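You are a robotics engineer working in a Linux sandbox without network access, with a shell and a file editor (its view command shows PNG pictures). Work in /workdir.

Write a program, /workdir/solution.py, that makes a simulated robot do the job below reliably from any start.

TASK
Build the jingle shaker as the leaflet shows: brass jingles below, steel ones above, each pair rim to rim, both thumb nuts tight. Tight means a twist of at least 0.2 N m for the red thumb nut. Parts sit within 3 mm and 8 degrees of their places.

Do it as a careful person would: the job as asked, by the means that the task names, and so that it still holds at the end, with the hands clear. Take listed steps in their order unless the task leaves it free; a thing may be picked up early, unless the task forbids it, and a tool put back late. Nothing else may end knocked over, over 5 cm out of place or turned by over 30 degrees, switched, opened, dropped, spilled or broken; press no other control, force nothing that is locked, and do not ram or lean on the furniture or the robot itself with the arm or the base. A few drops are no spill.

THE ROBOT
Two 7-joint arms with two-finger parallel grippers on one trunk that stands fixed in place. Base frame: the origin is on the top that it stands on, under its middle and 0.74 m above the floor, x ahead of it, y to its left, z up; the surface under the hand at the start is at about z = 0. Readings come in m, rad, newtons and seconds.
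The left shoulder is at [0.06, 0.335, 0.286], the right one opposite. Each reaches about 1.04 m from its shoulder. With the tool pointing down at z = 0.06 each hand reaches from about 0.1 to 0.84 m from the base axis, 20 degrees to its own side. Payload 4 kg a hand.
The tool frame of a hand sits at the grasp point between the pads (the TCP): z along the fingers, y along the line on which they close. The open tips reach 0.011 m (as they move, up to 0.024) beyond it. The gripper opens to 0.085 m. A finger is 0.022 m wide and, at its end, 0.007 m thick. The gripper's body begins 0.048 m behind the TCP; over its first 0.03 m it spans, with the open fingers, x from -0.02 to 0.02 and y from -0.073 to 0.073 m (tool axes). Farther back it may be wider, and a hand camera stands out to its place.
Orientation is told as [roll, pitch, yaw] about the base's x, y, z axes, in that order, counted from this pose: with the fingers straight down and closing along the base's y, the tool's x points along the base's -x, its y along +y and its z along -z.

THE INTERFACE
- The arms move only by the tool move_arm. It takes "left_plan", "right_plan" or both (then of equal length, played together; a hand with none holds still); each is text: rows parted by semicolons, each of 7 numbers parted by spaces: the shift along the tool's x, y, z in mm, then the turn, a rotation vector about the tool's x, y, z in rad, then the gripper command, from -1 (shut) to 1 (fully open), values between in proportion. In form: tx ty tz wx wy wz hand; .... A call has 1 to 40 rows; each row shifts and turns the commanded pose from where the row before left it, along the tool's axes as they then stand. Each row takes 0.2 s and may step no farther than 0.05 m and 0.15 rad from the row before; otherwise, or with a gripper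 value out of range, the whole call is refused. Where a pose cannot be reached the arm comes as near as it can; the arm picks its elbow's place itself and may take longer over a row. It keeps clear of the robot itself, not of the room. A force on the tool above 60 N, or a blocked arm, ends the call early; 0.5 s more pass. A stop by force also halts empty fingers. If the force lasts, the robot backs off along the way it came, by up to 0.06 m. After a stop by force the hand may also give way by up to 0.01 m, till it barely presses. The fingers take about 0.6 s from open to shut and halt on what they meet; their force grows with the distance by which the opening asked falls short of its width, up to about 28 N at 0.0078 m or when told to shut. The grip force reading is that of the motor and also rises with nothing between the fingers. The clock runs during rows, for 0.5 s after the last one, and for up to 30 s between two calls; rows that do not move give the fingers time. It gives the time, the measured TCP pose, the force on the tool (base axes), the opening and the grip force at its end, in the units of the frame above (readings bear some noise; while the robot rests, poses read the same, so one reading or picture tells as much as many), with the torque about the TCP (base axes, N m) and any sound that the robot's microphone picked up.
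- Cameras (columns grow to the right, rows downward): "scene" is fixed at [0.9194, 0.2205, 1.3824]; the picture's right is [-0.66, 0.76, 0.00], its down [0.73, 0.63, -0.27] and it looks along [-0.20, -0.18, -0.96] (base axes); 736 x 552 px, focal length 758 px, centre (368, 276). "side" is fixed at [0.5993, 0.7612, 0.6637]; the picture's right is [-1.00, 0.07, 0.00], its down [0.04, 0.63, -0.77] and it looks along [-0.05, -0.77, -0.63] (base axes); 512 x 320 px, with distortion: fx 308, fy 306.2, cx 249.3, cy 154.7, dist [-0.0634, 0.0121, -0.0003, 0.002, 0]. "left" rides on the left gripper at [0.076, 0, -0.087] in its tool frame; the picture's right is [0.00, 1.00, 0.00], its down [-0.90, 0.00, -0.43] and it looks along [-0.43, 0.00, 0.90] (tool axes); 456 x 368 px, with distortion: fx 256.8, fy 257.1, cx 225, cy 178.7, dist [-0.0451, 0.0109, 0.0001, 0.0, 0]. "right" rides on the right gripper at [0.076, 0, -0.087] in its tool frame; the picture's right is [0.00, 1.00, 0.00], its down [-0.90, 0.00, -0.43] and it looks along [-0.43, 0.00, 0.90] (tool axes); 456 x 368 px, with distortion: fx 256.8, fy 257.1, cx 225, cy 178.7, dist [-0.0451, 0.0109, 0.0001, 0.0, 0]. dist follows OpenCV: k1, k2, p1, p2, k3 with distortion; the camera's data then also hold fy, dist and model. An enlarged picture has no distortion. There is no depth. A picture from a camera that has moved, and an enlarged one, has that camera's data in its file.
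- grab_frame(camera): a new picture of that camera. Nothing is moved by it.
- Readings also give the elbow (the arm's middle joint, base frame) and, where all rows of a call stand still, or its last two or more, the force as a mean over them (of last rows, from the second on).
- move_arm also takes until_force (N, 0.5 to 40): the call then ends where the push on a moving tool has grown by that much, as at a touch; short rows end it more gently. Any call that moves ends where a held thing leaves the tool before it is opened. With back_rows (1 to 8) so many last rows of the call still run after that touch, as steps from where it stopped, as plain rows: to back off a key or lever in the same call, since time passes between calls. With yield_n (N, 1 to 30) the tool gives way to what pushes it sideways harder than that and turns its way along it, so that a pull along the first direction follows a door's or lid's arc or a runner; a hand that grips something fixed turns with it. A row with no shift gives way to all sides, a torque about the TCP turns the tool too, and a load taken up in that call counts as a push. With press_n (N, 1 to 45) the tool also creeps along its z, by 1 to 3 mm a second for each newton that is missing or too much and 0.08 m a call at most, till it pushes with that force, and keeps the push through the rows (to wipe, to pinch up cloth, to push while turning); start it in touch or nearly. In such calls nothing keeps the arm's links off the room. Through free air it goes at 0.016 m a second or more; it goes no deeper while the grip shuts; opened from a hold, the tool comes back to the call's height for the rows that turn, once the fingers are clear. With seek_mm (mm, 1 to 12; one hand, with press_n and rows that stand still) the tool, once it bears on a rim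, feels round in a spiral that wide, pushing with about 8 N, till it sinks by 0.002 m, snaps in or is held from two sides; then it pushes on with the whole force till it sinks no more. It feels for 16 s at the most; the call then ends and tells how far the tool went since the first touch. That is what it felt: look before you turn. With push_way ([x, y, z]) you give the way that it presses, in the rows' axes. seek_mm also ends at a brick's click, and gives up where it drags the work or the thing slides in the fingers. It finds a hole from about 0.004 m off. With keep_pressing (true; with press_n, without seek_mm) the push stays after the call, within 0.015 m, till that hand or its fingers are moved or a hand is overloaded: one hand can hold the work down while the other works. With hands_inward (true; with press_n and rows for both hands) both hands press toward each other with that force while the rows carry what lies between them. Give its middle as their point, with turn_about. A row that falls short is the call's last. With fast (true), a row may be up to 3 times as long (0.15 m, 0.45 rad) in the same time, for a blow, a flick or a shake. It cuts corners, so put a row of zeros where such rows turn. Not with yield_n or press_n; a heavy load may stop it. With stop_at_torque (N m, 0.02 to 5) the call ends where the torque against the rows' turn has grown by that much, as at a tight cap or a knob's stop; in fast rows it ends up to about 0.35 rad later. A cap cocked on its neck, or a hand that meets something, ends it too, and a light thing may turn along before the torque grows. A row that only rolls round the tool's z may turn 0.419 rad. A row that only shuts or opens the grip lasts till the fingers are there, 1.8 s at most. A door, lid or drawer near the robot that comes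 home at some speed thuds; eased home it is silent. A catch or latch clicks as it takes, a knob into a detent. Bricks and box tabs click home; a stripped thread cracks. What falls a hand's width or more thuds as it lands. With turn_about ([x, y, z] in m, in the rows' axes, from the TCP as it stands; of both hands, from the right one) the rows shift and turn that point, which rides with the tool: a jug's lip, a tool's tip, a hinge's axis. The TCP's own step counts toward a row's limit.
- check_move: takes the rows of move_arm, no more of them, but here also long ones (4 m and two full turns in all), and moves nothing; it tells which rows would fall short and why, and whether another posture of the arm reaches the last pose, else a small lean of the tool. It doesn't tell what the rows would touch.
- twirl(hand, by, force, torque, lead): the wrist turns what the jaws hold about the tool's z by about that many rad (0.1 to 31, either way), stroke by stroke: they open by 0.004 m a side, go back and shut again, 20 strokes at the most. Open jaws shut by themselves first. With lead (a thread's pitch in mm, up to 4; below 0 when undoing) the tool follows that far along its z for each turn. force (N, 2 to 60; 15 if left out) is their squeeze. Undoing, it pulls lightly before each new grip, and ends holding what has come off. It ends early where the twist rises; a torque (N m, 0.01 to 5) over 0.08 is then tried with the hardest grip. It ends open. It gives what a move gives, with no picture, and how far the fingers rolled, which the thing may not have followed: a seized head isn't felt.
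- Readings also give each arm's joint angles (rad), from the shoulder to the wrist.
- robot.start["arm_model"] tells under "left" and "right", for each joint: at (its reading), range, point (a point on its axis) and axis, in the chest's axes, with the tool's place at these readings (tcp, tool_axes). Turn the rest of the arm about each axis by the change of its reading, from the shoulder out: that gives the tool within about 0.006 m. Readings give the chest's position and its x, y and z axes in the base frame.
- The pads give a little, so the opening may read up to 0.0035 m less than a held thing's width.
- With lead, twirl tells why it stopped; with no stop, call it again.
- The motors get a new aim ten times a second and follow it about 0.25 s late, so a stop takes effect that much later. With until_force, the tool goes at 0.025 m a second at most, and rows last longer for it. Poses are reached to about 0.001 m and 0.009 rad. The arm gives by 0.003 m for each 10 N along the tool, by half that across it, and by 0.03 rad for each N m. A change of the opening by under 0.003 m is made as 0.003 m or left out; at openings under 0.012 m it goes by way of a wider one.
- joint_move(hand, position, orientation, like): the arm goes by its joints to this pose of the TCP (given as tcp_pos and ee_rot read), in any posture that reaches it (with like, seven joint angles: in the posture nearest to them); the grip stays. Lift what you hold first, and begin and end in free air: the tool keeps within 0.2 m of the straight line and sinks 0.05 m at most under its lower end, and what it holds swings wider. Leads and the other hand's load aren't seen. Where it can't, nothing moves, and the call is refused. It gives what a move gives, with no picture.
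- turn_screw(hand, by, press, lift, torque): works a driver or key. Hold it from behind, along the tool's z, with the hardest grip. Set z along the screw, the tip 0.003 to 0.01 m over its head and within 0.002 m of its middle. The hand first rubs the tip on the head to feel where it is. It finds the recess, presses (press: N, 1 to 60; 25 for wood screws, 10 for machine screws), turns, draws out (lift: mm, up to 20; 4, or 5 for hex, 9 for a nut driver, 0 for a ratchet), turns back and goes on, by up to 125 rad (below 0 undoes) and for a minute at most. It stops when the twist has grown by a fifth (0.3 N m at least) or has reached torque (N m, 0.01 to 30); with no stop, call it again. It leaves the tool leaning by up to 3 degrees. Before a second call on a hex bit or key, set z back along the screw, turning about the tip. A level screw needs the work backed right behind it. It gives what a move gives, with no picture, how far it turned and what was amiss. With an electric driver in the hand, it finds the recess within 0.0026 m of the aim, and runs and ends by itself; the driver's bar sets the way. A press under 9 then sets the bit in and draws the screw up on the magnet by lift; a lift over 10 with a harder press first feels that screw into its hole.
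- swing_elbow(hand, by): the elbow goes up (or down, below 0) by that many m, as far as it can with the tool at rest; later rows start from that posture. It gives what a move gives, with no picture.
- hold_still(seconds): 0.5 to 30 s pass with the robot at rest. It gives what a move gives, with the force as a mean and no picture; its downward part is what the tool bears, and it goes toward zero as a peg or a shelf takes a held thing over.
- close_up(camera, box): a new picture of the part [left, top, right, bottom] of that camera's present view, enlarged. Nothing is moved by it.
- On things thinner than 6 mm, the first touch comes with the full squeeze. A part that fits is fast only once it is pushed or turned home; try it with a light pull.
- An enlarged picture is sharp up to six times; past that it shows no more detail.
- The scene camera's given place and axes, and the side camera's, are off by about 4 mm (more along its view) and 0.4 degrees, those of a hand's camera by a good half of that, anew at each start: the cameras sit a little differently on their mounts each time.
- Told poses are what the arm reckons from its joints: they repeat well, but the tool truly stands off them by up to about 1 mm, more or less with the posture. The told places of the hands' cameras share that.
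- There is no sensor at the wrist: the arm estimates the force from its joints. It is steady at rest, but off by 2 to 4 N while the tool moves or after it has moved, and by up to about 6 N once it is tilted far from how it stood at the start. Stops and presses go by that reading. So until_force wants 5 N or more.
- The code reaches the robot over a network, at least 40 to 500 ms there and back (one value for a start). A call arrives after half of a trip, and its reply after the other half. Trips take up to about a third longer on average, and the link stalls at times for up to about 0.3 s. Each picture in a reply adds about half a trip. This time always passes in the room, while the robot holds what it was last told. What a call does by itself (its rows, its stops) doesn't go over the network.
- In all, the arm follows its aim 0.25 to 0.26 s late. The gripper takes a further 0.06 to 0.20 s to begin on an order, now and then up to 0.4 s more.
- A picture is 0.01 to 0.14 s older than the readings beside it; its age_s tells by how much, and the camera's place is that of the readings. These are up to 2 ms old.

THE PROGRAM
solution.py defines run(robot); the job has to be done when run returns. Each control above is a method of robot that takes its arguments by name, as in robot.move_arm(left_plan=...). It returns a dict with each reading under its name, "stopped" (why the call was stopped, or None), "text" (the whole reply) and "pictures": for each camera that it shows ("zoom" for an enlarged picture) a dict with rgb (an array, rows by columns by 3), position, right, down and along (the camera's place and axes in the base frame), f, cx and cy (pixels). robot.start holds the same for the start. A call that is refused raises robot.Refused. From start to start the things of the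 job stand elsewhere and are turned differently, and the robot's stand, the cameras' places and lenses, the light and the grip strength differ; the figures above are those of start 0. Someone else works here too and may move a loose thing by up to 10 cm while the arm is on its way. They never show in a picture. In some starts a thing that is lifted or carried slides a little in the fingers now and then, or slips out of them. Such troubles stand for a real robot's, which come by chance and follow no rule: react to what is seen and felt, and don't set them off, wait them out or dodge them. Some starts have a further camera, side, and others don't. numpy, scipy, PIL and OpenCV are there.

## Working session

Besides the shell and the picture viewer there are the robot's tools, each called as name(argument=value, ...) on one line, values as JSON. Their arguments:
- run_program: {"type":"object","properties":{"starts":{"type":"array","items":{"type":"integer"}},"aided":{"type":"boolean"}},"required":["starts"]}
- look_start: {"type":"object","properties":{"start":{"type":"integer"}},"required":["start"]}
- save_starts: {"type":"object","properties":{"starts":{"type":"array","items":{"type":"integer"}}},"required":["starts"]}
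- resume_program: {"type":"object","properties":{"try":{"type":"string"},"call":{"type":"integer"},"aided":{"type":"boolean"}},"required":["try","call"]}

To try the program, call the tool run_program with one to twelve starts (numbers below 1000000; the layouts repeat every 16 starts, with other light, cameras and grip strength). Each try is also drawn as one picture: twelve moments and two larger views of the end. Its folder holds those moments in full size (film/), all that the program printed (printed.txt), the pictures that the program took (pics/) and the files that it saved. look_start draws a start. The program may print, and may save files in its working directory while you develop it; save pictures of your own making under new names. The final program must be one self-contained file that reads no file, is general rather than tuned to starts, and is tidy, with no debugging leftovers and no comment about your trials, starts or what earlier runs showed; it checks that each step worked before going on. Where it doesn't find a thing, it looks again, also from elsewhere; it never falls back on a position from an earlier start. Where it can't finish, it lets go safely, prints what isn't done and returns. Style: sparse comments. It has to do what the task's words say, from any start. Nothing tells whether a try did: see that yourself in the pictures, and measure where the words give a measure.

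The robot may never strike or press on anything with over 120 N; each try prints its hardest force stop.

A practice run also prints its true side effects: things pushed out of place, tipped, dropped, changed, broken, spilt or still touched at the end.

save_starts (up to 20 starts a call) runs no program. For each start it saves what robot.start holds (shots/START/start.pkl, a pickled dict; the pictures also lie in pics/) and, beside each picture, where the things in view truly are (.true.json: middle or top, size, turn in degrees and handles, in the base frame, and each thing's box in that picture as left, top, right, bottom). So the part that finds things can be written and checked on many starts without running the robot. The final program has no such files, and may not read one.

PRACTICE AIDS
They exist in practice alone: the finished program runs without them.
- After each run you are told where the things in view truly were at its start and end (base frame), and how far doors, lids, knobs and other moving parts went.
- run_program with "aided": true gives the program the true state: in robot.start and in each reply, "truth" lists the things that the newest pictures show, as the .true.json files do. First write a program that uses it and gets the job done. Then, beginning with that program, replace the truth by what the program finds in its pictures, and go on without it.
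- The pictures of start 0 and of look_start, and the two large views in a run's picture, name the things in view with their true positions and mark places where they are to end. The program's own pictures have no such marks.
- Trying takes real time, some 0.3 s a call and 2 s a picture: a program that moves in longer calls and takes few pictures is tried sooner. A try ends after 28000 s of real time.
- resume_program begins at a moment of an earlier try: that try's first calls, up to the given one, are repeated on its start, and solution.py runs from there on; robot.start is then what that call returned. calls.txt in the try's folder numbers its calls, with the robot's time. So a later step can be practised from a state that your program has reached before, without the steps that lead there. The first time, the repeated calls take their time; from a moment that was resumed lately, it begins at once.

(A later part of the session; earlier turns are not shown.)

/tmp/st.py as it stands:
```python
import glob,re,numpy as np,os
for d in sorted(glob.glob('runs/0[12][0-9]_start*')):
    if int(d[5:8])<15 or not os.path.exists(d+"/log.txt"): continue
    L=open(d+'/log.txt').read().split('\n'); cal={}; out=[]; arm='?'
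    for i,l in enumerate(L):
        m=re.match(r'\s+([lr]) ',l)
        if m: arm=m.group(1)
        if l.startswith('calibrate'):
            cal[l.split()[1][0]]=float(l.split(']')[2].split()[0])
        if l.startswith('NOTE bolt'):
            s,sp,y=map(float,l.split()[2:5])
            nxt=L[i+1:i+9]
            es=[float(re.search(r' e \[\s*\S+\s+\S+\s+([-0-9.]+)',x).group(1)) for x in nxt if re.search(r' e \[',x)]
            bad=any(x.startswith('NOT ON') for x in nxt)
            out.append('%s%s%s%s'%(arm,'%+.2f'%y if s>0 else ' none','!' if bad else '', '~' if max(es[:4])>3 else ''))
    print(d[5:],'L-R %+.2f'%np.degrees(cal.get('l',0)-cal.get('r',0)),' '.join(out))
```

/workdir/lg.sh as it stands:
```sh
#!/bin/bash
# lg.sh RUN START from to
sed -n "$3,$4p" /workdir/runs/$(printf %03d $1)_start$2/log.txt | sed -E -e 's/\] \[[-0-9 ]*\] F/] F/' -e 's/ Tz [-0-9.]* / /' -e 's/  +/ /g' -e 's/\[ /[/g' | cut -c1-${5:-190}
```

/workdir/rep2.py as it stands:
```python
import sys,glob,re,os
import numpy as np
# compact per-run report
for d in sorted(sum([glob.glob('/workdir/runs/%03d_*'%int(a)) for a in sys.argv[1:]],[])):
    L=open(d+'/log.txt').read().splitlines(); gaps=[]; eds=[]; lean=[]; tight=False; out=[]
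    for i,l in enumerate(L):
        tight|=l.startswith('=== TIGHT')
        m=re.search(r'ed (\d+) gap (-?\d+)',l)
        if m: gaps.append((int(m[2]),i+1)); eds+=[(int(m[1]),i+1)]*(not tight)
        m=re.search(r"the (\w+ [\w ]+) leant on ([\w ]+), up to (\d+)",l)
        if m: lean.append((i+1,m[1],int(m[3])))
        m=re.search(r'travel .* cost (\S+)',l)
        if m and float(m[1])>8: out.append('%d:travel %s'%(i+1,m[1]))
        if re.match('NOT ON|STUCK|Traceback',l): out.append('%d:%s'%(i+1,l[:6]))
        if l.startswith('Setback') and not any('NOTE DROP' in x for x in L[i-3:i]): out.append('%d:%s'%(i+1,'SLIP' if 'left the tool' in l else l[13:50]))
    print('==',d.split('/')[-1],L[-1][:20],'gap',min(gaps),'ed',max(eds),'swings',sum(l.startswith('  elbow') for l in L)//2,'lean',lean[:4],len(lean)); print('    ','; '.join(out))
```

run_program(starts=[90,100,110,107,101,105,109,111,103,96,104,97])

```text
start 90: the program ran to its end; ended at 1714 s after 965 calls; force stops 0; side effects: none; picture: runs/025_start90/film.png
truly, at the start (base frame, m): shaker frame middle [0.434, 0.04, 0.051], turned -147.0 degrees; brass jingle middle [0.828, -0.12, 0.025], turned -128.0 degrees; brass jingle middle [0.769, -0.073, 0.025], turned -128.0 degrees; brass jingle middle [0.709, -0.026, 0.025], turned -128.0 degrees; brass jingle middle [0.781, -0.18, 0.021], turned -128.0 degrees; brass jingle middle [0.722, -0.133, 0.021], turned -128.0 degrees; brass jingle middle [0.662, -0.086, 0.021], turned -128.0 degrees; shaker spacer middle [0.391, 0.225, 0.013], turned 28.0 degrees; shaker spacer middle [0.373, 0.276, 0.022], turned 89.0 degrees; yellow shaker rail middle [0.214, 0.247, 0.026], turned -131.0 degrees; steel jingle middle [0.734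, -0.24, 0.025], turned -128.0 degrees; steel jingle middle [0.675, -0.192, 0.025], turned -128.0 degrees; steel jingle middle [0.615, -0.145, 0.025], turned -128.0 degrees; steel jingle middle [0.687, -0.299, 0.021], turned -128.0 degrees; steel jingle middle [0.627, -0.252, 0.021], turned -128.0 degrees; steel jingle middle [0.568, -0.205, 0.021], turned -128.0 degrees
truly, at the end (base frame, m): shaker frame middle [0.434, 0.043, 0.051], turned -149.0 degrees; brass jingle middle [0.424, 0.037, 0.021], turned -128.0 degrees; brass jingle middle [0.471, 0.066, 0.021], turned -142.0 degrees; brass jingle middle [0.519, 0.096, 0.021], turned -132.0 degrees; brass jingle middle [0.52, 0.095, 0.026], turned -124.0 degrees; brass jingle middle [0.424, 0.038, 0.026], turned 78.0 degrees; brass jingle middle [0.471, 0.066, 0.026], turned -40.0 degrees; shaker spacer middle [0.38, 0.009, 0.067], turned 19.0 degrees; shaker spacer middle [0.564, 0.123, 0.067], turned 90.0 degrees; yellow shaker rail middle [0.472, 0.066, 0.049], turned -149.0 degrees; steel jingle middle [0.425, 0.036, 0.057], turned -126.0 degrees; steel jingle middle [0.472, 0.066, 0.057], turned -127.0 degrees; steel jingle middle [0.52, 0.095, 0.057], turned -128.0 degrees; steel jingle middle [0.425, 0.036, 0.062], turned -125.0 degrees; steel jingle middle [0.472, 0.066, 0.062], turned -127.0 degrees; steel jingle middle [0.52, 0.095, 0.062], turned -128.0 degrees
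Setback: stopped in row 4 (right hand): the held thing left the tool; the commanded pose is now the measured one
Setback: stopped in row 5 (right hand): the held thing left the tool; the commanded pose is now the measured one
Setback: the spacer is not where it was
The shaker is built and both nuts are tight.

start 100: the program ran to its end; ended at 1444 s after 924 calls; force stops 0; side effects: none; picture: runs/025_start100/film.png
truly, at the start (base frame, m): shaker frame middle [0.56, -0.084, 0.051], turned 3.0 degrees; brass jingle middle [0.673, -0.472, 0.025], turned 172.0 degrees; brass jingle middle [0.683, -0.396, 0.025], turned 172.0 degrees; brass jingle middle [0.694, -0.321, 0.025], turned 172.0 degrees; brass jingle middle [0.598, -0.461, 0.021], turned 172.0 degrees; brass jingle middle [0.608, -0.386, 0.021], turned 172.0 degrees; brass jingle middle [0.618, -0.311, 0.021], turned 172.0 degrees; shaker spacer middle [0.634, 0.039, 0.013], turned 140.0 degrees; shaker spacer middle [0.695, 0.193, 0.022], turned 97.0 degrees; yellow shaker rail middle [0.541, 0.29, 0.026], turned -179.0 degrees; steel jingle middle [0.523, -0.451, 0.025], turned 172.0 degrees; steel jingle middle [0.533, -0.376, 0.025], turned 172.0 degrees; steel jingle middle [0.543, -0.3, 0.025], turned 172.0 degrees; steel jingle middle [0.447, -0.441, 0.021], turned 172.0 degrees; steel jingle middle [0.458, -0.365, 0.021], turned 172.0 degrees; steel jingle middle [0.468, -0.29, 0.021], turned 172.0 degrees
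truly, at the end (base frame, m): shaker frame middle [0.561, -0.083, 0.051], turned 1.0 degrees; brass jingle middle [0.572, -0.083, 0.021], turned 173.0 degrees; brass jingle middle [0.516, -0.084, 0.021], turned 172.0 degrees; brass jingle middle [0.461, -0.086, 0.021], turned 171.0 degrees; brass jingle middle [0.573, -0.083, 0.026], turned -178.0 degrees; brass jingle middle [0.517, -0.083, 0.026], turned 172.0 degrees; brass jingle middle [0.461, -0.084, 0.026], turned 171.0 degrees; shaker spacer middle [0.624, -0.082, 0.031], turned 140.0 degrees; shaker spacer middle [0.408, -0.086, 0.067], turned 96.0 degrees; yellow shaker rail middle [0.516, -0.084, 0.049], turned -179.0 degrees; steel jingle middle [0.573, -0.083, 0.057], turned 174.0 degrees; steel jingle middle [0.516, -0.084, 0.057], turned 172.0 degrees; steel jingle middle [0.461, -0.085, 0.057], turned 173.0 degrees; steel jingle middle [0.572, -0.083, 0.062], turned 173.0 degrees; steel jingle middle [0.516, -0.084, 0.062], turned 174.0 degrees; steel jingle middle [0.46, -0.086, 0.062], turned 174.0 degrees
Setback: stopped in row 1 (left hand): the held thing left the tool; the commanded pose is now the measured one
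The shaker is built and both nuts are tight.

start 110: the program ran to its end; ended at 1331 s after 895 calls; force stops 0; side effects: none; picture: runs/025_start110/film.png
truly, at the start (base frame, m): shaker frame middle [0.539, 0.029, 0.051], turned 9.0 degrees; brass jingle middle [0.653, -0.408, 0.025], turned 172.0 degrees; brass jingle middle [0.663, -0.333, 0.025], turned 172.0 degrees; brass jingle middle [0.673, -0.258, 0.025], turned 172.0 degrees; brass jingle middle [0.577, -0.398, 0.021], turned 172.0 degrees; brass jingle middle [0.587, -0.323, 0.021], turned 172.0 degrees; brass jingle middle [0.597, -0.248, 0.021], turned 172.0 degrees; shaker spacer middle [0.625, 0.145, 0.013], turned 23.0 degrees; shaker spacer middle [0.678, 0.286, 0.01], turned -88.0 degrees; yellow shaker rail middle [0.495, 0.379, 0.026], turned -176.0 degrees; steel jingle middle [0.502, -0.388, 0.025], turned 172.0 degrees; steel jingle middle [0.512, -0.313, 0.025], turned 172.0 degrees; steel jingle middle [0.522, -0.238, 0.025], turned 172.0 degrees; steel jingle middle [0.427, -0.378, 0.021], turned 172.0 degrees; steel jingle middle [0.437, -0.303, 0.021], turned 172.0 degrees; steel jingle middle [0.447, -0.228, 0.021], turned 172.0 degrees
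truly, at the end (base frame, m): shaker frame middle [0.541, 0.028, 0.051], turned 7.0 degrees; brass jingle middle [0.552, 0.029, 0.021], turned 162.0 degrees; brass jingle middle [0.497, 0.021, 0.021], turned 163.0 degrees; brass jingle middle [0.441, 0.015, 0.021], turned 158.0 degrees; brass jingle middle [0.551, 0.03, 0.026], turned 168.0 degrees; brass jingle middle [0.497, 0.022, 0.026], turned 164.0 degrees; brass jingle middle [0.44, 0.015, 0.026], turned 177.0 degrees; shaker spacer middle [0.603, 0.036, 0.031], turned 15.0 degrees; shaker spacer middle [0.39, 0.009, 0.067], turned -101.0 degrees; yellow shaker rail middle [0.496, 0.022, 0.049], turned -172.0 degrees; steel jingle middle [0.552, 0.029, 0.057], turned 163.0 degrees; steel jingle middle [0.496, 0.023, 0.057], turned 164.0 degrees; steel jingle middle [0.441, 0.016, 0.057], turned 171.0 degrees; steel jingle middle [0.552, 0.029, 0.062], turned 163.0 degrees; steel jingle middle [0.496, 0.023, 0.062], turned 163.0 degrees; steel jingle middle [0.442, 0.015, 0.062], turned 141.0 degrees
Setback: the spacer is not where it was
The shaker is built and both nuts are tight.

start 107: the program ran to its end; ended at 1438 s after 959 calls; force stops 0; side effects: none; picture: runs/025_start107/film.png
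truly, at the start (base frame, m): shaker frame middle [0.553, -0.064, 0.051], turned -7.0 degrees; brass jingle middle [0.669, -0.432, 0.025], turned -173.0 degrees; brass jingle middle [0.66, -0.357, 0.025], turned -173.0 degrees; brass jingle middle [0.651, -0.281, 0.025], turned -173.0 degrees; brass jingle middle [0.593, -0.441, 0.021], turned -173.0 degrees; brass jingle middle [0.584, -0.366, 0.021], turned -173.0 degrees; brass jingle middle [0.575, -0.29, 0.021], turned -173.0 degrees; shaker spacer middle [0.628, 0.003, 0.013], turned -98.0 degrees; shaker spacer middle [0.699, 0.184, 0.022], turned -72.0 degrees; yellow shaker rail middle [0.556, 0.253, 0.026], turned 177.0 degrees; steel jingle middle [0.518, -0.45, 0.025], turned -173.0 degrees; steel jingle middle [0.509, -0.375, 0.025], turned -173.0 degrees; steel jingle middle [0.5, -0.299, 0.025], turned -173.0 degrees; steel jingle middle [0.442, -0.459, 0.021], turned -173.0 degrees; steel jingle middle [0.433, -0.384, 0.021], turned -173.0 degrees; steel jingle middle [0.424, -0.308, 0.021], turned -173.0 degrees
truly, at the end (base frame, m): shaker frame middle [0.556, -0.065, 0.051], turned -8.0 degrees; brass jingle middle [0.567, -0.066, 0.021], turned -165.0 degrees; brass jingle middle [0.511, -0.058, 0.021], turned -169.0 degrees; brass jingle middle [0.457, -0.051, 0.021], turned 178.0 degrees; brass jingle middle [0.567, -0.066, 0.026], turned -151.0 degrees; brass jingle middle [0.512, -0.059, 0.026], turned -163.0 degrees; brass jingle middle [0.456, -0.05, 0.026], turned -168.0 degrees; shaker spacer middle [0.404, -0.043, 0.031], turned -107.0 degrees; shaker spacer middle [0.619, -0.074, 0.067], turned -80.0 degrees; yellow shaker rail middle [0.512, -0.059, 0.049], turned 172.0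 degrees; steel jingle middle [0.568, -0.066, 0.057], turned -136.0 degrees; steel jingle middle [0.512, -0.059, 0.057], turned -166.0 degrees; steel jingle middle [0.456, -0.051, 0.057], turned -136.0 degrees; steel jingle middle [0.568, -0.066, 0.062], turned -107.0 degrees; steel jingle middle [0.511, -0.058, 0.062], turned 178.0 degrees; steel jingle middle [0.457, -0.051, 0.062], turned 179.0 degrees
The shaker is built and both nuts are tight.

start 101: the program ran to its end; ended at 1282 s after 860 calls; force stops 0; side effects: none; picture: runs/025_start101/film.png
truly, at the start (base frame, m): shaker frame middle [0.477, -0.148, 0.051], turned -175.0 degrees; brass jingle middle [0.641, -0.471, 0.025], turned 172.0 degrees; brass jingle middle [0.651, -0.395, 0.025], turned 172.0 degrees; brass jingle middle [0.662, -0.32, 0.025], turned 172.0 degrees; brass jingle middle [0.566, -0.46, 0.021], turned 172.0 degrees; brass jingle middle [0.576, -0.385, 0.021], turned 172.0 degrees; brass jingle middle [0.587, -0.31, 0.021], turned 172.0 degrees; shaker spacer middle [0.555, 0.161, 0.022], turned -62.0 degrees; shaker spacer middle [0.66, 0.231, 0.022], turned 179.0 degrees; yellow shaker rail middle [0.55, 0.289, 0.026], turned 179.0 degrees; steel jingle middle [0.49, -0.45, 0.025], turned 172.0 degrees; steel jingle middle [0.501, -0.374, 0.025], turned 172.0 degrees; steel jingle middle [0.511, -0.299, 0.025], turned 172.0 degrees; steel jingle middle [0.415, -0.439, 0.021], turned 172.0 degrees; steel jingle middle [0.426, -0.364, 0.021], turned 172.0 degrees; steel jingle middle [0.436, -0.289, 0.021], turned 172.0 degrees
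truly, at the end (base frame, m): shaker frame middle [0.478, -0.146, 0.051], turned -175.0 degrees; brass jingle middle [0.467, -0.148, 0.021], turned 178.0 degrees; brass jingle middle [0.524, -0.142, 0.021], turned 176.0 degrees; brass jingle middle [0.579, -0.138, 0.021], turned 175.0 degrees; brass jingle middle [0.467, -0.147, 0.026], turned 180.0 degrees; brass jingle middle [0.523, -0.143, 0.026], turned 172.0 degrees; brass jingle middle [0.579, -0.137, 0.026], turned 174.0 degrees; shaker spacer middle [0.415, -0.152, 0.031], turned -39.0 degrees; shaker spacer middle [0.416, -0.152, 0.067], turned 169.0 degrees; yellow shaker rail middle [0.523, -0.142, 0.049], turned 5.0 degrees; steel jingle middle [0.468, -0.148, 0.057], turned -179.0 degrees; steel jingle middle [0.523, -0.143, 0.057], turned 175.0 degrees; steel jingle middle [0.579, -0.137, 0.057], turned 174.0 degrees; steel jingle middle [0.467, -0.148, 0.062], turned 178.0 degrees; steel jingle middle [0.523, -0.143, 0.062], turned 176.0 degrees; steel jingle middle [0.579, -0.138, 0.062], turned 173.0 degrees
The shaker is built and both nuts are tight.

start 105: the program ran to its end; ended at 1371 s after 921 calls; force stops 0; side effects: none; picture: runs/025_start105/film.png
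truly, at the start (base frame, m): shaker frame middle [0.456, -0.044, 0.051], turned -147.0 degrees; brass jingle middle [0.631, -0.416, 0.025], turned 177.0 degrees; brass jingle middle [0.635, -0.341, 0.025], turned 177.0 degrees; brass jingle middle [0.639, -0.265, 0.025], turned 177.0 degrees; brass jingle middle [0.555, -0.412, 0.021], turned 177.0 degrees; brass jingle middle [0.559, -0.336, 0.021], turned 177.0 degrees; brass jingle middle [0.563, -0.26, 0.021], turned 177.0 degrees; shaker spacer middle [0.564, 0.126, 0.013], turned -1.0 degrees; shaker spacer middle [0.656, 0.258, 0.022], turned 121.0 degrees; yellow shaker rail middle [0.513, 0.317, 0.026], turned 175.0 degrees; steel jingle middle [0.479, -0.408, 0.025], turned 177.0 degrees; steel jingle middle [0.483, -0.332, 0.025], turned 177.0 degrees; steel jingle middle [0.488, -0.256, 0.025], turned 177.0 degrees; steel jingle middle [0.403, -0.404, 0.021], turned 177.0 degrees; steel jingle middle [0.407, -0.328, 0.021], turned 177.0 degrees; steel jingle middle [0.412, -0.252, 0.021], turned 177.0 degrees
truly, at the end (base frame, m): shaker frame middle [0.459, -0.042, 0.051], turned -148.0 degrees; brass jingle middle [0.449, -0.049, 0.021], turned 178.0 degrees; brass jingle middle [0.497, -0.018, 0.021], turned 178.0 degrees; brass jingle middle [0.544, 0.012, 0.021], turned 178.0 degrees; brass jingle middle [0.45, -0.048, 0.026], turned 178.0 degrees; brass jingle middle [0.497, -0.018, 0.026], turned 179.0 degrees; brass jingle middle [0.544, 0.012, 0.026], turned 177.0 degrees; shaker spacer middle [0.588, 0.04, 0.031], turned 0.0 degrees; shaker spacer middle [0.406, -0.076, 0.067], turned 125.0 degrees; yellow shaker rail middle [0.497, -0.018, 0.049], turned -148.0 degrees; steel jingle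 middle [0.449, -0.048, 0.057], turned 179.0 degrees; steel jingle middle [0.497, -0.018, 0.057], turned 179.0 degrees; steel jingle middle [0.544, 0.012, 0.057], turned 179.0 degrees; steel jingle middle [0.449, -0.048, 0.062], turned 179.0 degrees; steel jingle middle [0.497, -0.018, 0.062], turned 178.0 degrees; steel jingle middle [0.544, 0.011, 0.062], turned -180.0 degrees
The shaker is built and both nuts are tight.

start 109: the program ran to its end; ended at 1313 s after 836 calls; force stops 0; side effects: none; picture: runs/025_start109/film.png
truly, at the start (base frame, m): shaker frame middle [0.47, -0.11, 0.051], turned -167.0 degrees; brass jingle middle [0.621, -0.45, 0.025], turned 170.0 degrees; brass jingle middle [0.634, -0.376, 0.025], turned 170.0 degrees; brass jingle middle [0.647, -0.301, 0.025], turned 170.0 degrees; brass jingle middle [0.546, -0.437, 0.021], turned 170.0 degrees; brass jingle middle [0.559, -0.362, 0.021], turned 170.0 degrees; brass jingle middle [0.573, -0.288, 0.021], turned 170.0 degrees; shaker spacer middle [0.649, 0.025, 0.013], turned 116.0 degrees; shaker spacer middle [0.632, 0.233, 0.022], turned 137.0 degrees; yellow shaker rail middle [0.545, 0.286, 0.026], turned 178.0 degrees; steel jingle middle [0.471, -0.424, 0.025], turned 170.0 degrees; steel jingle middle [0.485, -0.349, 0.025], turned 170.0 degrees; steel jingle middle [0.498, -0.274, 0.025], turned 170.0 degrees; steel jingle middle [0.397, -0.411, 0.021], turned 170.0 degrees; steel jingle middle [0.41, -0.336, 0.021], turned 170.0 degrees; steel jingle middle [0.423, -0.261, 0.021], turned 170.0 degrees
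truly, at the end (base frame, m): shaker frame middle [0.472, -0.109, 0.051], turned -167.0 degrees; brass jingle middle [0.463, -0.112, 0.021], turned 168.0 degrees; brass jingle middle [0.517, -0.1, 0.021], turned 167.0 degrees; brass jingle middle [0.572, -0.088, 0.021], turned 166.0 degrees; brass jingle middle [0.461, -0.112, 0.026], turned 174.0 degrees; brass jingle middle [0.516, -0.1, 0.026], turned 168.0 degrees; brass jingle middle [0.572, -0.088, 0.026], turned 168.0 degrees; shaker spacer middle [0.411, -0.123, 0.031], turned 114.0 degrees; shaker spacer middle [0.621, -0.076, 0.067], turned 136.0 degrees; yellow shaker rail middle [0.516, -0.099, 0.049], turned -167.0 degrees; steel jingle middle [0.462, -0.112, 0.057], turned 169.0 degrees; steel jingle middle [0.516, -0.1, 0.057], turned 166.0 degrees; steel jingle middle [0.571, -0.086, 0.057], turned 166.0 degrees; steel jingle middle [0.461, -0.112, 0.062], turned 168.0 degrees; steel jingle middle [0.516, -0.099, 0.062], turned 168.0 degrees; steel jingle middle [0.572, -0.087, 0.062], turned 162.0 degrees
The shaker is built and both nuts are tight.

start 111: the program ran to its end; ended at 2261 s after 1162 calls; force stops 0; side effects: none; picture: runs/025_start111/film.png
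truly, at the start (base frame, m): shaker frame middle [0.512, -0.043, 0.051], turned 168.0 degrees; brass jingle middle [0.639, -0.527, 0.025], turned 167.0 degrees; brass jingle middle [0.656, -0.453, 0.025], turned 167.0 degrees; brass jingle middle [0.673, -0.378, 0.025], turned 167.0 degrees; brass jingle middle [0.565, -0.51, 0.021], turned 167.0 degrees; brass jingle middle [0.582, -0.436, 0.021], turned 167.0 degrees; brass jingle middle [0.599, -0.361, 0.021], turned 167.0 degrees; shaker spacer middle [0.583, 0.086, 0.013], turned 72.0 degrees; shaker spacer middle [0.677, 0.147, 0.022], turned 5.0 degrees; yellow shaker rail middle [0.519, 0.249, 0.026], turned -177.0 degrees; steel jingle middle [0.491, -0.493, 0.025], turned 167.0 degrees; steel jingle middle [0.508, -0.419, 0.025], turned 167.0 degrees; steel jingle middle [0.525, -0.344, 0.025], turned 167.0 degrees; steel jingle middle [0.417, -0.476, 0.021], turned 167.0 degrees; steel jingle middle [0.434, -0.402, 0.021], turned 167.0 degrees; steel jingle middle [0.451, -0.328, 0.021], turned 167.0 degrees
truly, at the end (base frame, m): shaker frame middle [0.513, -0.042, 0.051], turned 168.0 degrees; brass jingle middle [0.503, -0.04, 0.021], turned 179.0 degrees; brass jingle middle [0.557, -0.052, 0.021], turned 171.0 degrees; brass jingle middle [0.612, -0.064, 0.021], turned 171.0 degrees; brass jingle middle [0.502, -0.04, 0.026], turned 175.0 degrees; brass jingle middle [0.556, -0.053, 0.026], turned 170.0 degrees; brass jingle middle [0.611, -0.065, 0.026], turned 170.0 degrees; shaker spacer middle [0.663, -0.076, 0.031], turned 74.0 degrees; shaker spacer middle [0.662, -0.075, 0.067], turned 7.0 degrees; yellow shaker rail middle [0.557, -0.051, 0.049], turned 168.0 degrees; steel jingle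 middle [0.502, -0.039, 0.057], turned 177.0 degrees; steel jingle middle [0.558, -0.051, 0.057], turned 170.0 degrees; steel jingle middle [0.612, -0.063, 0.057], turned 170.0 degrees; steel jingle middle [0.503, -0.04, 0.062], turned 174.0 degrees; steel jingle middle [0.556, -0.053, 0.062], turned 170.0 degrees; steel jingle middle [0.611, -0.065, 0.062], turned 170.0 degrees
Setback: stopped in row 4 (left hand): the held thing left the tool; the commanded pose is now the measured one
Setback: no green rail is to be found
Setback: no green rail is to be found
Setback: the rail is not where it was
Setback: no green rail is to be found
Setback: no green rail is to be found
Setback: the rail is not where it was
Not done. Parts not put on: green rail, red nut, red nut. Nuts not tight: 2.

start 103: the program ran to its end; ended at 1572 s after 856 calls; force stops 0; side effects: none; picture: runs/025_start103/film.png
truly, at the start (base frame, m): shaker frame middle [0.504, -0.055, 0.051], turned -70.0 degrees; brass jingle middle [0.63, -0.496, 0.025], turned 167.0 degrees; brass jingle middle [0.647, -0.422, 0.025], turned 167.0 degrees; brass jingle middle [0.663, -0.348, 0.025], turned 167.0 degrees; brass jingle middle [0.556, -0.48, 0.021], turned 167.0 degrees; brass jingle middle [0.572, -0.405, 0.021], turned 167.0 degrees; brass jingle middle [0.589, -0.331, 0.021], turned 167.0 degrees; shaker spacer middle [0.509, 0.177, 0.022], turned 103.0 degrees; shaker spacer middle [0.687, 0.243, 0.013], turned 45.0 degrees; yellow shaker rail middle [0.517, 0.287, 0.026], turned -178.0 degrees; steel jingle middle [0.482, -0.463, 0.025], turned 167.0 degrees; steel jingle middle [0.498, -0.389, 0.025], turned 167.0 degrees; steel jingle middle [0.515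, -0.314, 0.025], turned 167.0 degrees; steel jingle middle [0.407, -0.446, 0.021], turned 167.0 degrees; steel jingle middle [0.424, -0.372, 0.021], turned 167.0 degrees; steel jingle middle [0.441, -0.298, 0.021], turned 167.0 degrees
truly, at the end (base frame, m): shaker frame middle [0.504, -0.058, 0.051], turned -71.0 degrees; brass jingle middle [0.508, -0.068, 0.021], turned 165.0 degrees; brass jingle middle [0.49, -0.015, 0.021], turned 142.0 degrees; brass jingle middle [0.471, 0.037, 0.021], turned 159.0 degrees; brass jingle middle [0.508, -0.068, 0.026], turned 158.0 degrees; brass jingle middle [0.49, -0.015, 0.026], turned 158.0 degrees; brass jingle middle [0.472, 0.038, 0.026], turned 151.0 degrees; shaker spacer middle [0.524, -0.117, 0.031], turned 87.0 degrees; shaker spacer middle [0.454, 0.087, 0.067], turned 50.0 degrees; yellow shaker rail middle [0.49, -0.015, 0.049], turned 109.0 degrees; steel jingle middle [0.508, -0.068, 0.057], turned 157.0 degrees; steel jingle middle [0.489, -0.015, 0.057], turned 142.0 degrees; steel jingle middle [0.471, 0.038, 0.057], turned 159.0 degrees; steel jingle middle [0.508, -0.067, 0.062], turned 172.0 degrees; steel jingle middle [0.49, -0.016, 0.062], turned 172.0 degrees; steel jingle middle [0.471, 0.038, 0.062], turned 151.0 degrees
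Setback: the spacer is not where it was
The shaker is built and both nuts are tight.

start 96: the program ran to its end; ended at 1527 s after 948 calls; force stops 0; side effects: none; picture: runs/025_start96/film.png
truly, at the start (base frame, m): shaker frame middle [0.533, -0.049, 0.051], turned -34.0 degrees; brass jingle middle [0.696, -0.418, 0.025], turned -178.0 degrees; brass jingle middle [0.693, -0.342, 0.025], turned -178.0 degrees; brass jingle middle [0.69, -0.266, 0.025], turned -178.0 degrees; brass jingle middle [0.62, -0.421, 0.021], turned -178.0 degrees; brass jingle middle [0.617, -0.345, 0.021], turned -178.0 degrees; brass jingle middle [0.614, -0.269, 0.021], turned -178.0 degrees; shaker spacer middle [0.548, 0.11, 0.013], turned 4.0 degrees; shaker spacer middle [0.622, 0.264, 0.022], turned -173.0 degrees; yellow shaker rail middle [0.506, 0.308, 0.026], turned -173.0 degrees; steel jingle middle [0.544, -0.424, 0.025], turned -178.0 degrees; steel jingle middle [0.541, -0.348, 0.025], turned -178.0 degrees; steel jingle middle [0.538, -0.272, 0.025], turned -178.0 degrees; steel jingle middle [0.468, -0.427, 0.021], turned -178.0 degrees; steel jingle middle [0.465, -0.351, 0.021], turned -178.0 degrees; steel jingle middle [0.462, -0.275, 0.021], turned -178.0 degrees
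truly, at the end (base frame, m): shaker frame middle [0.536, -0.05, 0.051], turned -35.0 degrees; brass jingle middle [0.545, -0.056, 0.021], turned 178.0 degrees; brass jingle middle [0.499, -0.025, 0.021], turned 174.0 degrees; brass jingle middle [0.453, 0.007, 0.021], turned 178.0 degrees; brass jingle middle [0.545, -0.056, 0.026], turned -178.0 degrees; brass jingle middle [0.499, -0.025, 0.026], turned -171.0 degrees; brass jingle middle [0.453, 0.008, 0.026], turned 178.0 degrees; shaker spacer middle [0.41, 0.037, 0.031], turned -1.0 degrees; shaker spacer middle [0.41, 0.037, 0.067], turned 178.0 degrees; yellow shaker rail middle [0.498, -0.025, 0.049], turned 146.0 degrees; steel jingle middle [0.545, -0.056, 0.057], turned 173.0 degrees; steel jingle middle [0.499, -0.024, 0.057], turned 178.0 degrees; steel jingle middle [0.452, 0.007, 0.057], turned 178.0 degrees; steel jingle middle [0.544, -0.057, 0.062], turned 177.0 degrees; steel jingle middle [0.498, -0.025, 0.062], turned 178.0 degrees; steel jingle middle [0.452, 0.007, 0.062], turned 178.0 degrees
Setback: stopped in row 1 (right hand): the held thing left the tool; the commanded pose is now the measured one
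Setback: stopped in row 6 (left hand): the held thing left the tool; the commanded pose is now the measured one
The shaker is built and both nuts are tight.

start 104: the program ran to its end; ended at 1303 s after 897 calls; force stops 0; side effects: none; picture: runs/025_start104/film.png
truly, at the start (base frame, m): shaker frame middle [0.534, -0.028, 0.051], turned -15.0 degrees; brass jingle middle [0.706, -0.35, 0.025], turned -178.0 degrees; brass jingle middle [0.703, -0.274, 0.025], turned -178.0 degrees; brass jingle middle [0.7, -0.198, 0.025], turned -178.0 degrees; brass jingle middle [0.63, -0.353, 0.021], turned -178.0 degrees; brass jingle middle [0.627, -0.277, 0.021], turned -178.0 degrees; brass jingle middle [0.624, -0.201, 0.021], turned -178.0 degrees; shaker spacer middle [0.526, 0.184, 0.01], turned -174.0 degrees; shaker spacer middle [0.628, 0.286, 0.022], turned -175.0 degrees; yellow shaker rail middle [0.514, 0.334, 0.026], turned -175.0 degrees; steel jingle middle [0.554, -0.356, 0.025], turned -178.0 degrees; steel jingle middle [0.551, -0.28, 0.025], turned -178.0 degrees; steel jingle middle [0.548, -0.204, 0.025], turned -178.0 degrees; steel jingle middle [0.478, -0.359, 0.021], turned -178.0 degrees; steel jingle middle [0.475, -0.283, 0.021], turned -178.0 degrees; steel jingle middle [0.472, -0.207, 0.021], turned -178.0 degrees
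truly, at the end (base frame, m): shaker frame middle [0.537, -0.029, 0.051], turned -16.0 degrees; brass jingle middle [0.548, -0.032, 0.021], turned -180.0 degrees; brass jingle middle [0.494, -0.016, 0.021], turned -178.0 degrees; brass jingle middle [0.44, -0.001, 0.021], turned -178.0 degrees; brass jingle middle [0.548, -0.032, 0.026], turned -180.0 degrees; brass jingle middle [0.494, -0.016, 0.026], turned 179.0 degrees; brass jingle middle [0.441, 0.0, 0.026], turned 180.0 degrees; shaker spacer middle [0.39, 0.014, 0.031], turned -110.0 degrees; shaker spacer middle [0.598, -0.046, 0.067], turned -176.0 degrees; yellow shaker rail middle [0.493, -0.016, 0.049], turned 164.0 degrees; steel jingle middle [0.548, -0.033, 0.057], turned -179.0 degrees; steel jingle middle [0.494, -0.017, 0.057], turned -179.0 degrees; steel jingle middle [0.44, -0.001, 0.057], turned -179.0 degrees; steel jingle middle [0.547, -0.033, 0.062], turned -179.0 degrees; steel jingle middle [0.494, -0.016, 0.062], turned -179.0 degrees; steel jingle middle [0.441, 0.0, 0.062], turned -179.0 degrees
The shaker is built and both nuts are tight.

start 97: the program ran to its end; ended at 1804 s after 992 calls; force stops 0; side effects: none; picture: runs/025_start97/film.png
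truly, at the start (base frame, m): shaker frame middle [0.494, -0.003, 0.051], turned -160.0 degrees; brass jingle middle [0.649, -0.476, 0.025], turned 172.0 degrees; brass jingle middle [0.66, -0.401, 0.025], turned 172.0 degrees; brass jingle middle [0.671, -0.326, 0.025], turned 172.0 degrees; brass jingle middle [0.574, -0.465, 0.021], turned 172.0 degrees; brass jingle middle [0.585, -0.39, 0.021], turned 172.0 degrees; brass jingle middle [0.596, -0.315, 0.021], turned 172.0 degrees; shaker spacer middle [0.604, 0.183, 0.022], turned 101.0 degrees; shaker spacer middle [0.667, 0.229, 0.022], turned 72.0 degrees; yellow shaker rail middle [0.512, 0.291, 0.026], turned -179.0 degrees; steel jingle middle [0.499, -0.455, 0.025], turned 172.0 degrees; steel jingle middle [0.51, -0.379, 0.025], turned 172.0 degrees; steel jingle middle [0.521, -0.304, 0.025], turned 172.0 degrees; steel jingle middle [0.424, -0.444, 0.021], turned 172.0 degrees; steel jingle middle [0.434, -0.369, 0.021], turned 172.0 degrees; steel jingle middle [0.445, -0.293, 0.021], turned 172.0 degrees
truly, at the end (base frame, m): shaker frame middle [0.498, -0.005, 0.051], turned -162.0 degrees; brass jingle middle [0.488, -0.009, 0.021], turned 173.0 degrees; brass jingle middle [0.542, 0.009, 0.021], turned 173.0 degrees; brass jingle middle [0.594, 0.027, 0.021], turned -178.0 degrees; brass jingle middle [0.489, -0.009, 0.026], turned -174.0 degrees; brass jingle middle [0.541, 0.008, 0.026], turned 174.0 degrees; brass jingle middle [0.594, 0.026, 0.026], turned 156.0 degrees; shaker spacer middle [0.438, -0.026, 0.031], turned 104.0 degrees; shaker spacer middle [0.644, 0.043, 0.067], turned 78.0 degrees; yellow shaker rail middle [0.541, 0.008, 0.049], turned -162.0 degrees; steel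 jingle middle [0.487, -0.008, 0.057], turned 169.0 degrees; steel jingle middle [0.541, 0.008, 0.057], turned 174.0 degrees; steel jingle middle [0.595, 0.026, 0.057], turned 173.0 degrees; steel jingle middle [0.487, -0.009, 0.062], turned -164.0 degrees; steel jingle middle [0.541, 0.009, 0.062], turned 174.0 degrees; steel jingle middle [0.594, 0.027, 0.062], turned 174.0 degrees
Setback: the fingers did not close on the nut
The shaker is built and both nuts are tight.
```

```bash
cd /workdir; cp -r src src_v6; python /tmp/st.py | grep ^025; python rep2.py 25 | cut -c1-420
```

```text
025_start100 L-R +0.03 l+0.17 l-0.07
025_start101 L-R +0.04 l+0.03! l+0.07 l-0.27
025_start103 L-R -0.06 l+0.21 l+0.13! l+0.06
025_start104 L-R +0.00 l+0.30 l+0.28
025_start105 L-R +0.20 l-0.19 l-0.14
025_start107 L-R +0.05 l-0.17 l+0.12
025_start109 L-R -0.02 l+0.01 l-0.32
025_start110 L-R +0.18 l-0.07 l-0.06
025_start111 L-R +0.00 l+0.07 l-0.14~
025_start90 L-R -0.05 r+0.05 r-0.09
025_start96 L-R -0.08 l+0.21 l+0.13! l+0.08! l+0.15
025_start97 L-R -0.04 l-0.23!~ l+0.14!~ l-0.10! l-0.03!~ l-0.04!~ l-0.10 l-0.41! l+0.09
== 025_start100 The shaker is built  gap (35, 735) ed (202, 2) swings 4 lean [] 0
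     651:STUCK ; 790:SLIP; 861:NOT ON
== 025_start101 The shaker is built  gap (26, 855) ed (131, 2) swings 7 lean [] 0
     10:travel 8.3; 413:NOT ON
== 025_start103 The shaker is built  gap (44, 864) ed (138, 2) swings 4 lean [] 0
     343:spacer is not where it was; 736:NOT ON
== 025_start104 The shaker is built  gap (46, 416) ed (141, 2) swings 8 lean [] 0
     799:NOT ON; 813:NOT ON
== 025_start105 The shaker is built  gap (28, 1059) ed (83, 54) swings 5 lean [] 0
     639:NOT ON; 651:NOT ON; 805:NOT ON; 819:NOT ON
== 025_start107 The shaker is built  gap (20, 397) ed (191, 2) swings 8 lean [] 0
     
== 025_start109 The shaker is built  gap (42, 743) ed (205, 2) swings 6 lean [] 0
     359:NOT ON
== 025_start110 The shaker is built  gap (38, 507) ed (98, 2) swings 6 lean [] 0
     624:spacer is not where it was
== 025_start111 Not done. Parts not  gap (38, 315) ed (138, 2) swings 4 lean [] 0
     714:SLIP; 902:reen rail is to be found; 986:reen rail is to be found; 1072:rail is not where it was; 1154:reen rail is to be found; 1239:reen rail is to be found; 1403:rail is not where it was
== 025_start90 The shaker is built  gap (17, 875) ed (146, 331) swings 14 lean [] 0
     214:SLIP; 251:SLIP; 478:spacer is not where it was; 867:travel 79.0; 878:travel 12.6
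== 025_start96 The shaker is built  gap (52, 1068) ed (89, 52) swings 5 lean [] 0
     497:SLIP; 665:SLIP; 850:NOT ON; 868:NOT ON
== 025_start97 The shaker is built  gap (40, 1120) ed (141, 2) swings 5 lean [] 0
     393:NOT ON; 411:NOT ON; 431:NOT ON; 449:NOT ON; 467:NOT ON; 876:NOT ON; 924:NOT ON; 955:fingers did not close on the nut
```

```bash
cd /workdir && ./lg.sh 25 111 695 722 175; ./lg.sh 25 111 722 1075 150 | grep -v "^ [lr] \|travel.*cost 0\.[0-9] \|elbow\|^survey" | head -40; ls runs/025_start111/film
```

```text
 l 841.2 [0.5161 0.3167 0.075 ] e [-0.2 -0.1 -0.1] F [-1.5 -0.6 1.6] w 0.0456 0.0 q [0.2 0.6 0.3 1.8 -0.2 0.7 0.1] ed 39 gap 101 
 l 843.3 [0.5157 0.317 0.045 ] e [-0.6 0.2 -0.1] F [-0.8 -0.1 1. ] w 0.0456 0.0 q [0.2 0.7 0.2 1.8 -0.2 0.7 0.1] ed 38 gap 100 
 l 845.1 [0.5158 0.3169 0.0452] e [-0.5 0.1 0.1] F [-1. 0. 0.9] w 0.032 23.1 q [0.2 0.7 0.2 1.8 -0.2 0.7 0.1] ed 38 gap 100 
 l 846.6 [0.5157 0.3176 0.0652] e [-0.6 0.8 0.1] F [-0.6 -0.7 -0.5] w 0.032 22.8 q [0.2 0.7 0.2 1.8 -0.2 0.7 0.1] ed 39 gap 101 
 travel left [0.5862 -0.0132 0.1757] cost 0.0 1
 l 848.5 [0.5279 0.2621 0.1462] e [0.1 0.1 -0.3] F [0.3 -1.2 -0.4] w 0.032 22.9 q [0.3 0.6 0.3 1.7 -0.2 0.9 0. ] ed 34 gap 100 
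 l 850.5 [0.5625 0.0962 0.1632] e [-0.3 -0.7 -0.8] F [0. -0.8 -1.4] w 0.032 22.4 q [0.6 0.7 0.2 1.3 -0.2 1.1 -0.2] ed 31 gap 91 
 l 852.2 [0.5853 -0.0134 0.1752] e [-0.9 -0.2 -0.5] F [0.3 0.2 0. ] w 0.032 23.6 q [0.7 0.9 0.2 0.9 -0.2 1.3 -0.3] ed 22 gap 81 
 l 853.3 [0.5852 -0.013 0.1751] e [-1. 0.2 -0.6] F [0.2 0.2 -0.1] w 0.032 22.7 q [0.7 0.9 0.2 0.9 -0.2 1.3 -0.3] ed 22 gap 81 
 FIT sight_frame #165 frame None score 0.77 [557.2 -53. -0. ] d [0.2 -0. -0. ] tilt 0.0 yaw 167.77
 FIT hold #165 rail green score 0.91 [585.6 -13. 156.9] d [0.4 0. -4.5] tilt 0.4 yaw 167.51
 FIT bolt #166 frame None score 0.88 [557.2 -53. -0. ] d [-0. -0.1 0. ] tilt 0.0 yaw 167.76
 travel left [0.4651 -0.0995 0.1803] cost 0.0 1
 l 856.1 [0.4648 -0.0992 0.1801] e [-0.3 0.3 -0.2] F [-0.5 -0.3 -1.2] w 0.032 22.7 q [0.9 0.8 0.2 1.1 -0.1 1.3 -0.5] ed 23 gap 79 
 l 857.2 [0.465 -0.0992 0.1799] e [-0.1 0.3 -0.4] F [-0.5 -0.4 -1.3] w 0.032 22.7 q [0.9 0.8 0.2 1.1 -0.1 1.3 -0.5] ed 22 gap 79 
 FIT bolt #167 frame None score 0.90 [557.1 -52.7 -0. ] d [-0.1 0.3 0. ] tilt 0.0 yaw 167.68
NOTE bolt 0.9011 0.2162 -0.138
 l 859.5 [0.5558 -0.0528 0.1796] e [-1. -0.1 -0.7] F [-1.7 -0.3 -1.7] w 0.032 23.4 q [0.7 0.9 0.2 0.9 -0.1 1.3 -0.4] ed 20 gap 79 
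 l 860.8 [0.5566 -0.052 0.1482] e [-0.2 0.7 16. ] F [0. -0.7 -1.4] w 0.0 16.6 q [0.7 0.9 0.2 1. -0.1 1.3 -0.4] ed 20 gap 77 stopped in row 4 (left hand): the held thing left t
Setback: stopped in row 4 (left hand): the held thing left the tool; the commanded pose is now the measured one
 l 863.6 [0.5566 -0.052 0.1483] e [0. 0. 0.1] F [0.2 0. -1.5] w 0.0082 0.0 q [0.7 0.9 0.2 1. -0.1 1.3 -0.4] ed 20 gap 77 
 travel left [0.47 0.42 0.39] cost 0.0 1
 l 867.6 [0.5064 0.2224 0.2895] e [0.3 -0.9 0.2] F [-0.4 -0.2 -0.4] w 0.0082 0.1 q [0.4 0.4 0.3 1.5 -0.1 1.3 -0.2] ed 25 gap 102 
 l 869.5 [0.4697 0.42 0.3896] e [-0.3 0. -0.4] F [-1.6 -1.2 0.5] w 0.0082 0.0 q [0.1 0.3 0.4 1.3 -0.1 1.6 0.1] ed 29 gap 105 
survey False (0.8089701533317566, array([0.5425, -0.0525, 0. ]), 2.905) True
loose green 0.97 (0.548 -0.050); red 0.82 (0.493 0.167); red 0.82 (0.405 0.135);
 travel left [0.5568 -0.0668 0.2557] cost 0.0 1
 l 881.5 [0.5199 0.1374 0.3121] e [-0.7 1.4 0.5] F [-0.4 -0.9 -1.1] w 0.0564 0.0 q [0.5 0.4 0.2 1.3 -0.1 1.3 0.1] ed 14 gap 100 
 FIT sight_frame #169 frame None score 0.45 [558.5 -67.6 -0. ] d [16. -15.1 -0. ] tilt 0.0 yaw 169.04
 FIT seat #170 rail green score 0.50 [558.1 -67.1 94.4] d [-0.4 0.8 4.5] tilt 3.6 yaw 167.69
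 FIT sight_frame #171 frame None score 0.62 [557.3 -49.8 -0. ] d [-1.3 17.8 -0. ] tilt 0.0 yaw 169.25
 FIT seat #172 rail green score 0.90 [556.7 -49.8 100.2] d [-0.2 -0.4 10.2] tilt 6.1 yaw 169.35
 FIT inspect #173 rail green score 0.70 [560.2 -37.7 22.1] d [12.1 10.2 -2.4] tilt 25.4 yaw 166.68
loose green 0.97 (0.548 -0.050); red 0.82 (0.493 0.167); red 0.82 (0.405 0.135);
 FIT inspect #175 rail green score 0.72 [556.5 -43.7 14. ] d [9.4 7.1 -11. ] tilt 10.2 yaw 169.08
loose green 0.53 (0.493 -0.100); green 0.62 (0.545 -0.070); green 0.71 (0.563 0.002); green 0.90 (0.580 -0.063); green 0.97 (0.548 -0.050); red 0.85 (
 FIT inspect #185 rail green score 0.71 [556.7 -43.9 13.8] d [9.5 6.9 -11.1] tilt 10.0 yaw 169.12
 FIT inspect #186 rail green score 0.68 [559.4 -33.3 15.8] d [-21.6 24.4 -3.5] tilt 98.3 yaw 168.19
 FIT inspect #187 rail green score 0.52 [549.9 -34.5 61.8] d [-13.1 -35.5 37.1] tilt 19.4 yaw 173.71
 FIT inspect #188 rail green score 0.88 [548.9 -75.4 16.1] d [5. -0.6 -3.5] tilt 94.0 yaw 167.65
 FIT inspect #189 rail green score 0.82 [497.6 -62.4 37. ] d [4.1 32.7 17.7] tilt 97.3 yaw 168.84
NOTE drag 10.5027 left [-0.0087 -0.0441 0. ]
 FIT inspect #190 rail green score 0.42 [519.2 -81.2 57.4] d [31. 29.9 3.8] tilt 5.2 yaw 167.58
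loose green 0.97 (0.548 -0.050); red 0.85 (0.493 0.167); red 0.85 (0.405 0.137);
 FIT inspect #192 rail green score 0.72 [556.5 -43.4 14. ] d [9.3 7.3 -10.9] tilt 9.5 yaw 169.19
loose green 0.66 (0.413 -0.078); green 0.61 (0.545 -0.070); green 0.72 (0.563 0.005); green 0.91 (0.580 -0.063); green 0.97 (0.548 -0.050); red 0.85 (
 FIT inspect #202 rail green score 0.72 [556.4 -43.8 14. ] d [9.2 7. -10.9] tilt 9.4 yaw 169.23
 FIT inspect #203 rail green score 0.67 [560.3 -32.9 16.9] d [-20.7 24.7 -2.4] tilt 98.5 yaw 168.26
 FIT inspect #204 rail green score 0.85 [547.3 -75.9 24.5] d [3.4 -1. 4.9] tilt 94.1 yaw 167.64
 FIT inspect #205 rail green score 0.41 [437.1 -88.7 11.7] d [22.7 -12.4 -12.8] tilt 26.8 yaw 161.03
 FIT inspect #206 rail green score 0.74 [560.9 -31. 14. ] d [-0.5 -31.1 -6.3] tilt 86.1 yaw 167.96
Setback: no green rail is to be found
loose green 0.97 (0.548 -0.050); red 0.85 (0.493 0.167); red 0.86 (0.403 0.137);
 FIT inspect #208 rail green score 0.74 [555.2 -43.7 13.5] d [8.2 7. -11.4] tilt 10.1 yaw 169.82
loose green 0.97 (0.548 -0.050); red 0.85 (0.493 0.167); red 0.86 (0.403 0.137);
 FIT inspect #210 rail green score 0.73 [556.5 -43.7 14. ] d [9.3 7.1 -10.9] tilt 9.9 yaw 169.18
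loose green 0.56 (0.415 -0.078); green 0.62 (0.545 -0.070); green 0.72 (0.563 0.002); green 0.89 (0.580 -0.063); green 0.97 (0.548 -0.050); red 0.85 (
 FIT inspect #220 rail green score 0.69 [564.3 -47.5 10.7] d [16.9 3.2 -14.2] tilt 8.0 yaw 167.00
 FIT inspect #221 rail green score 0.76 [561.8 -33.7 16.5] d [-19.2 24.2 -1.8] tilt 110.6 yaw 168.21
 FIT inspect #222 rail green score 0.84 [559.8 -77.7 16.4] d [15.9 -2.8 -3.2] tilt 93.7 yaw 167.76
 FIT inspect #223 rail green score 0.53 [550. -35.6 65.1] d [-12.9 -36.6 40.3] tilt 18.1 yaw 173.06
 FIT inspect #224 rail green score 0.37 [433.2 -85.4 19.8] d [17.6 -9.5 -4.9] tilt 19.2 yaw 166.66
Setback: no green rail is to be found
loose green 0.97 (0.548 -0.050); red 0.86 (0.403 0.137); red 0.85 (0.493 0.167);
 FIT inspect #226 rail green score 0.73 [556.1 -43.6 14.1] d [9. 7.2 -10.9] tilt 10.1 yaw 169.22
loose green 0.97 (0.548 -0.050); red 0.85 (0.493 0.167); red 0.86 (0.403 0.137);
 FIT inspect #228 rail green score 0.72 [557.2 -43.9 14.1] d [10. 6.9 -10.8] tilt 10.1 yaw 168.79
loose green 0.53 (0.410 -0.078); green 0.61 (0.545 -0.070); green 0.72 (0.563 0.002); green 0.90 (0.580 -0.063); green 0.97 (0.548 -0.050); red 0.85 (
00_0s.png
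01_98s.png
02_196s.png
03_460s.png
04_776s.png
05_990s.png
06_1357s.png
07_1573s.png
08_1741s.png
09_1921s.png
10_2066s.png
11_2261s.png
```

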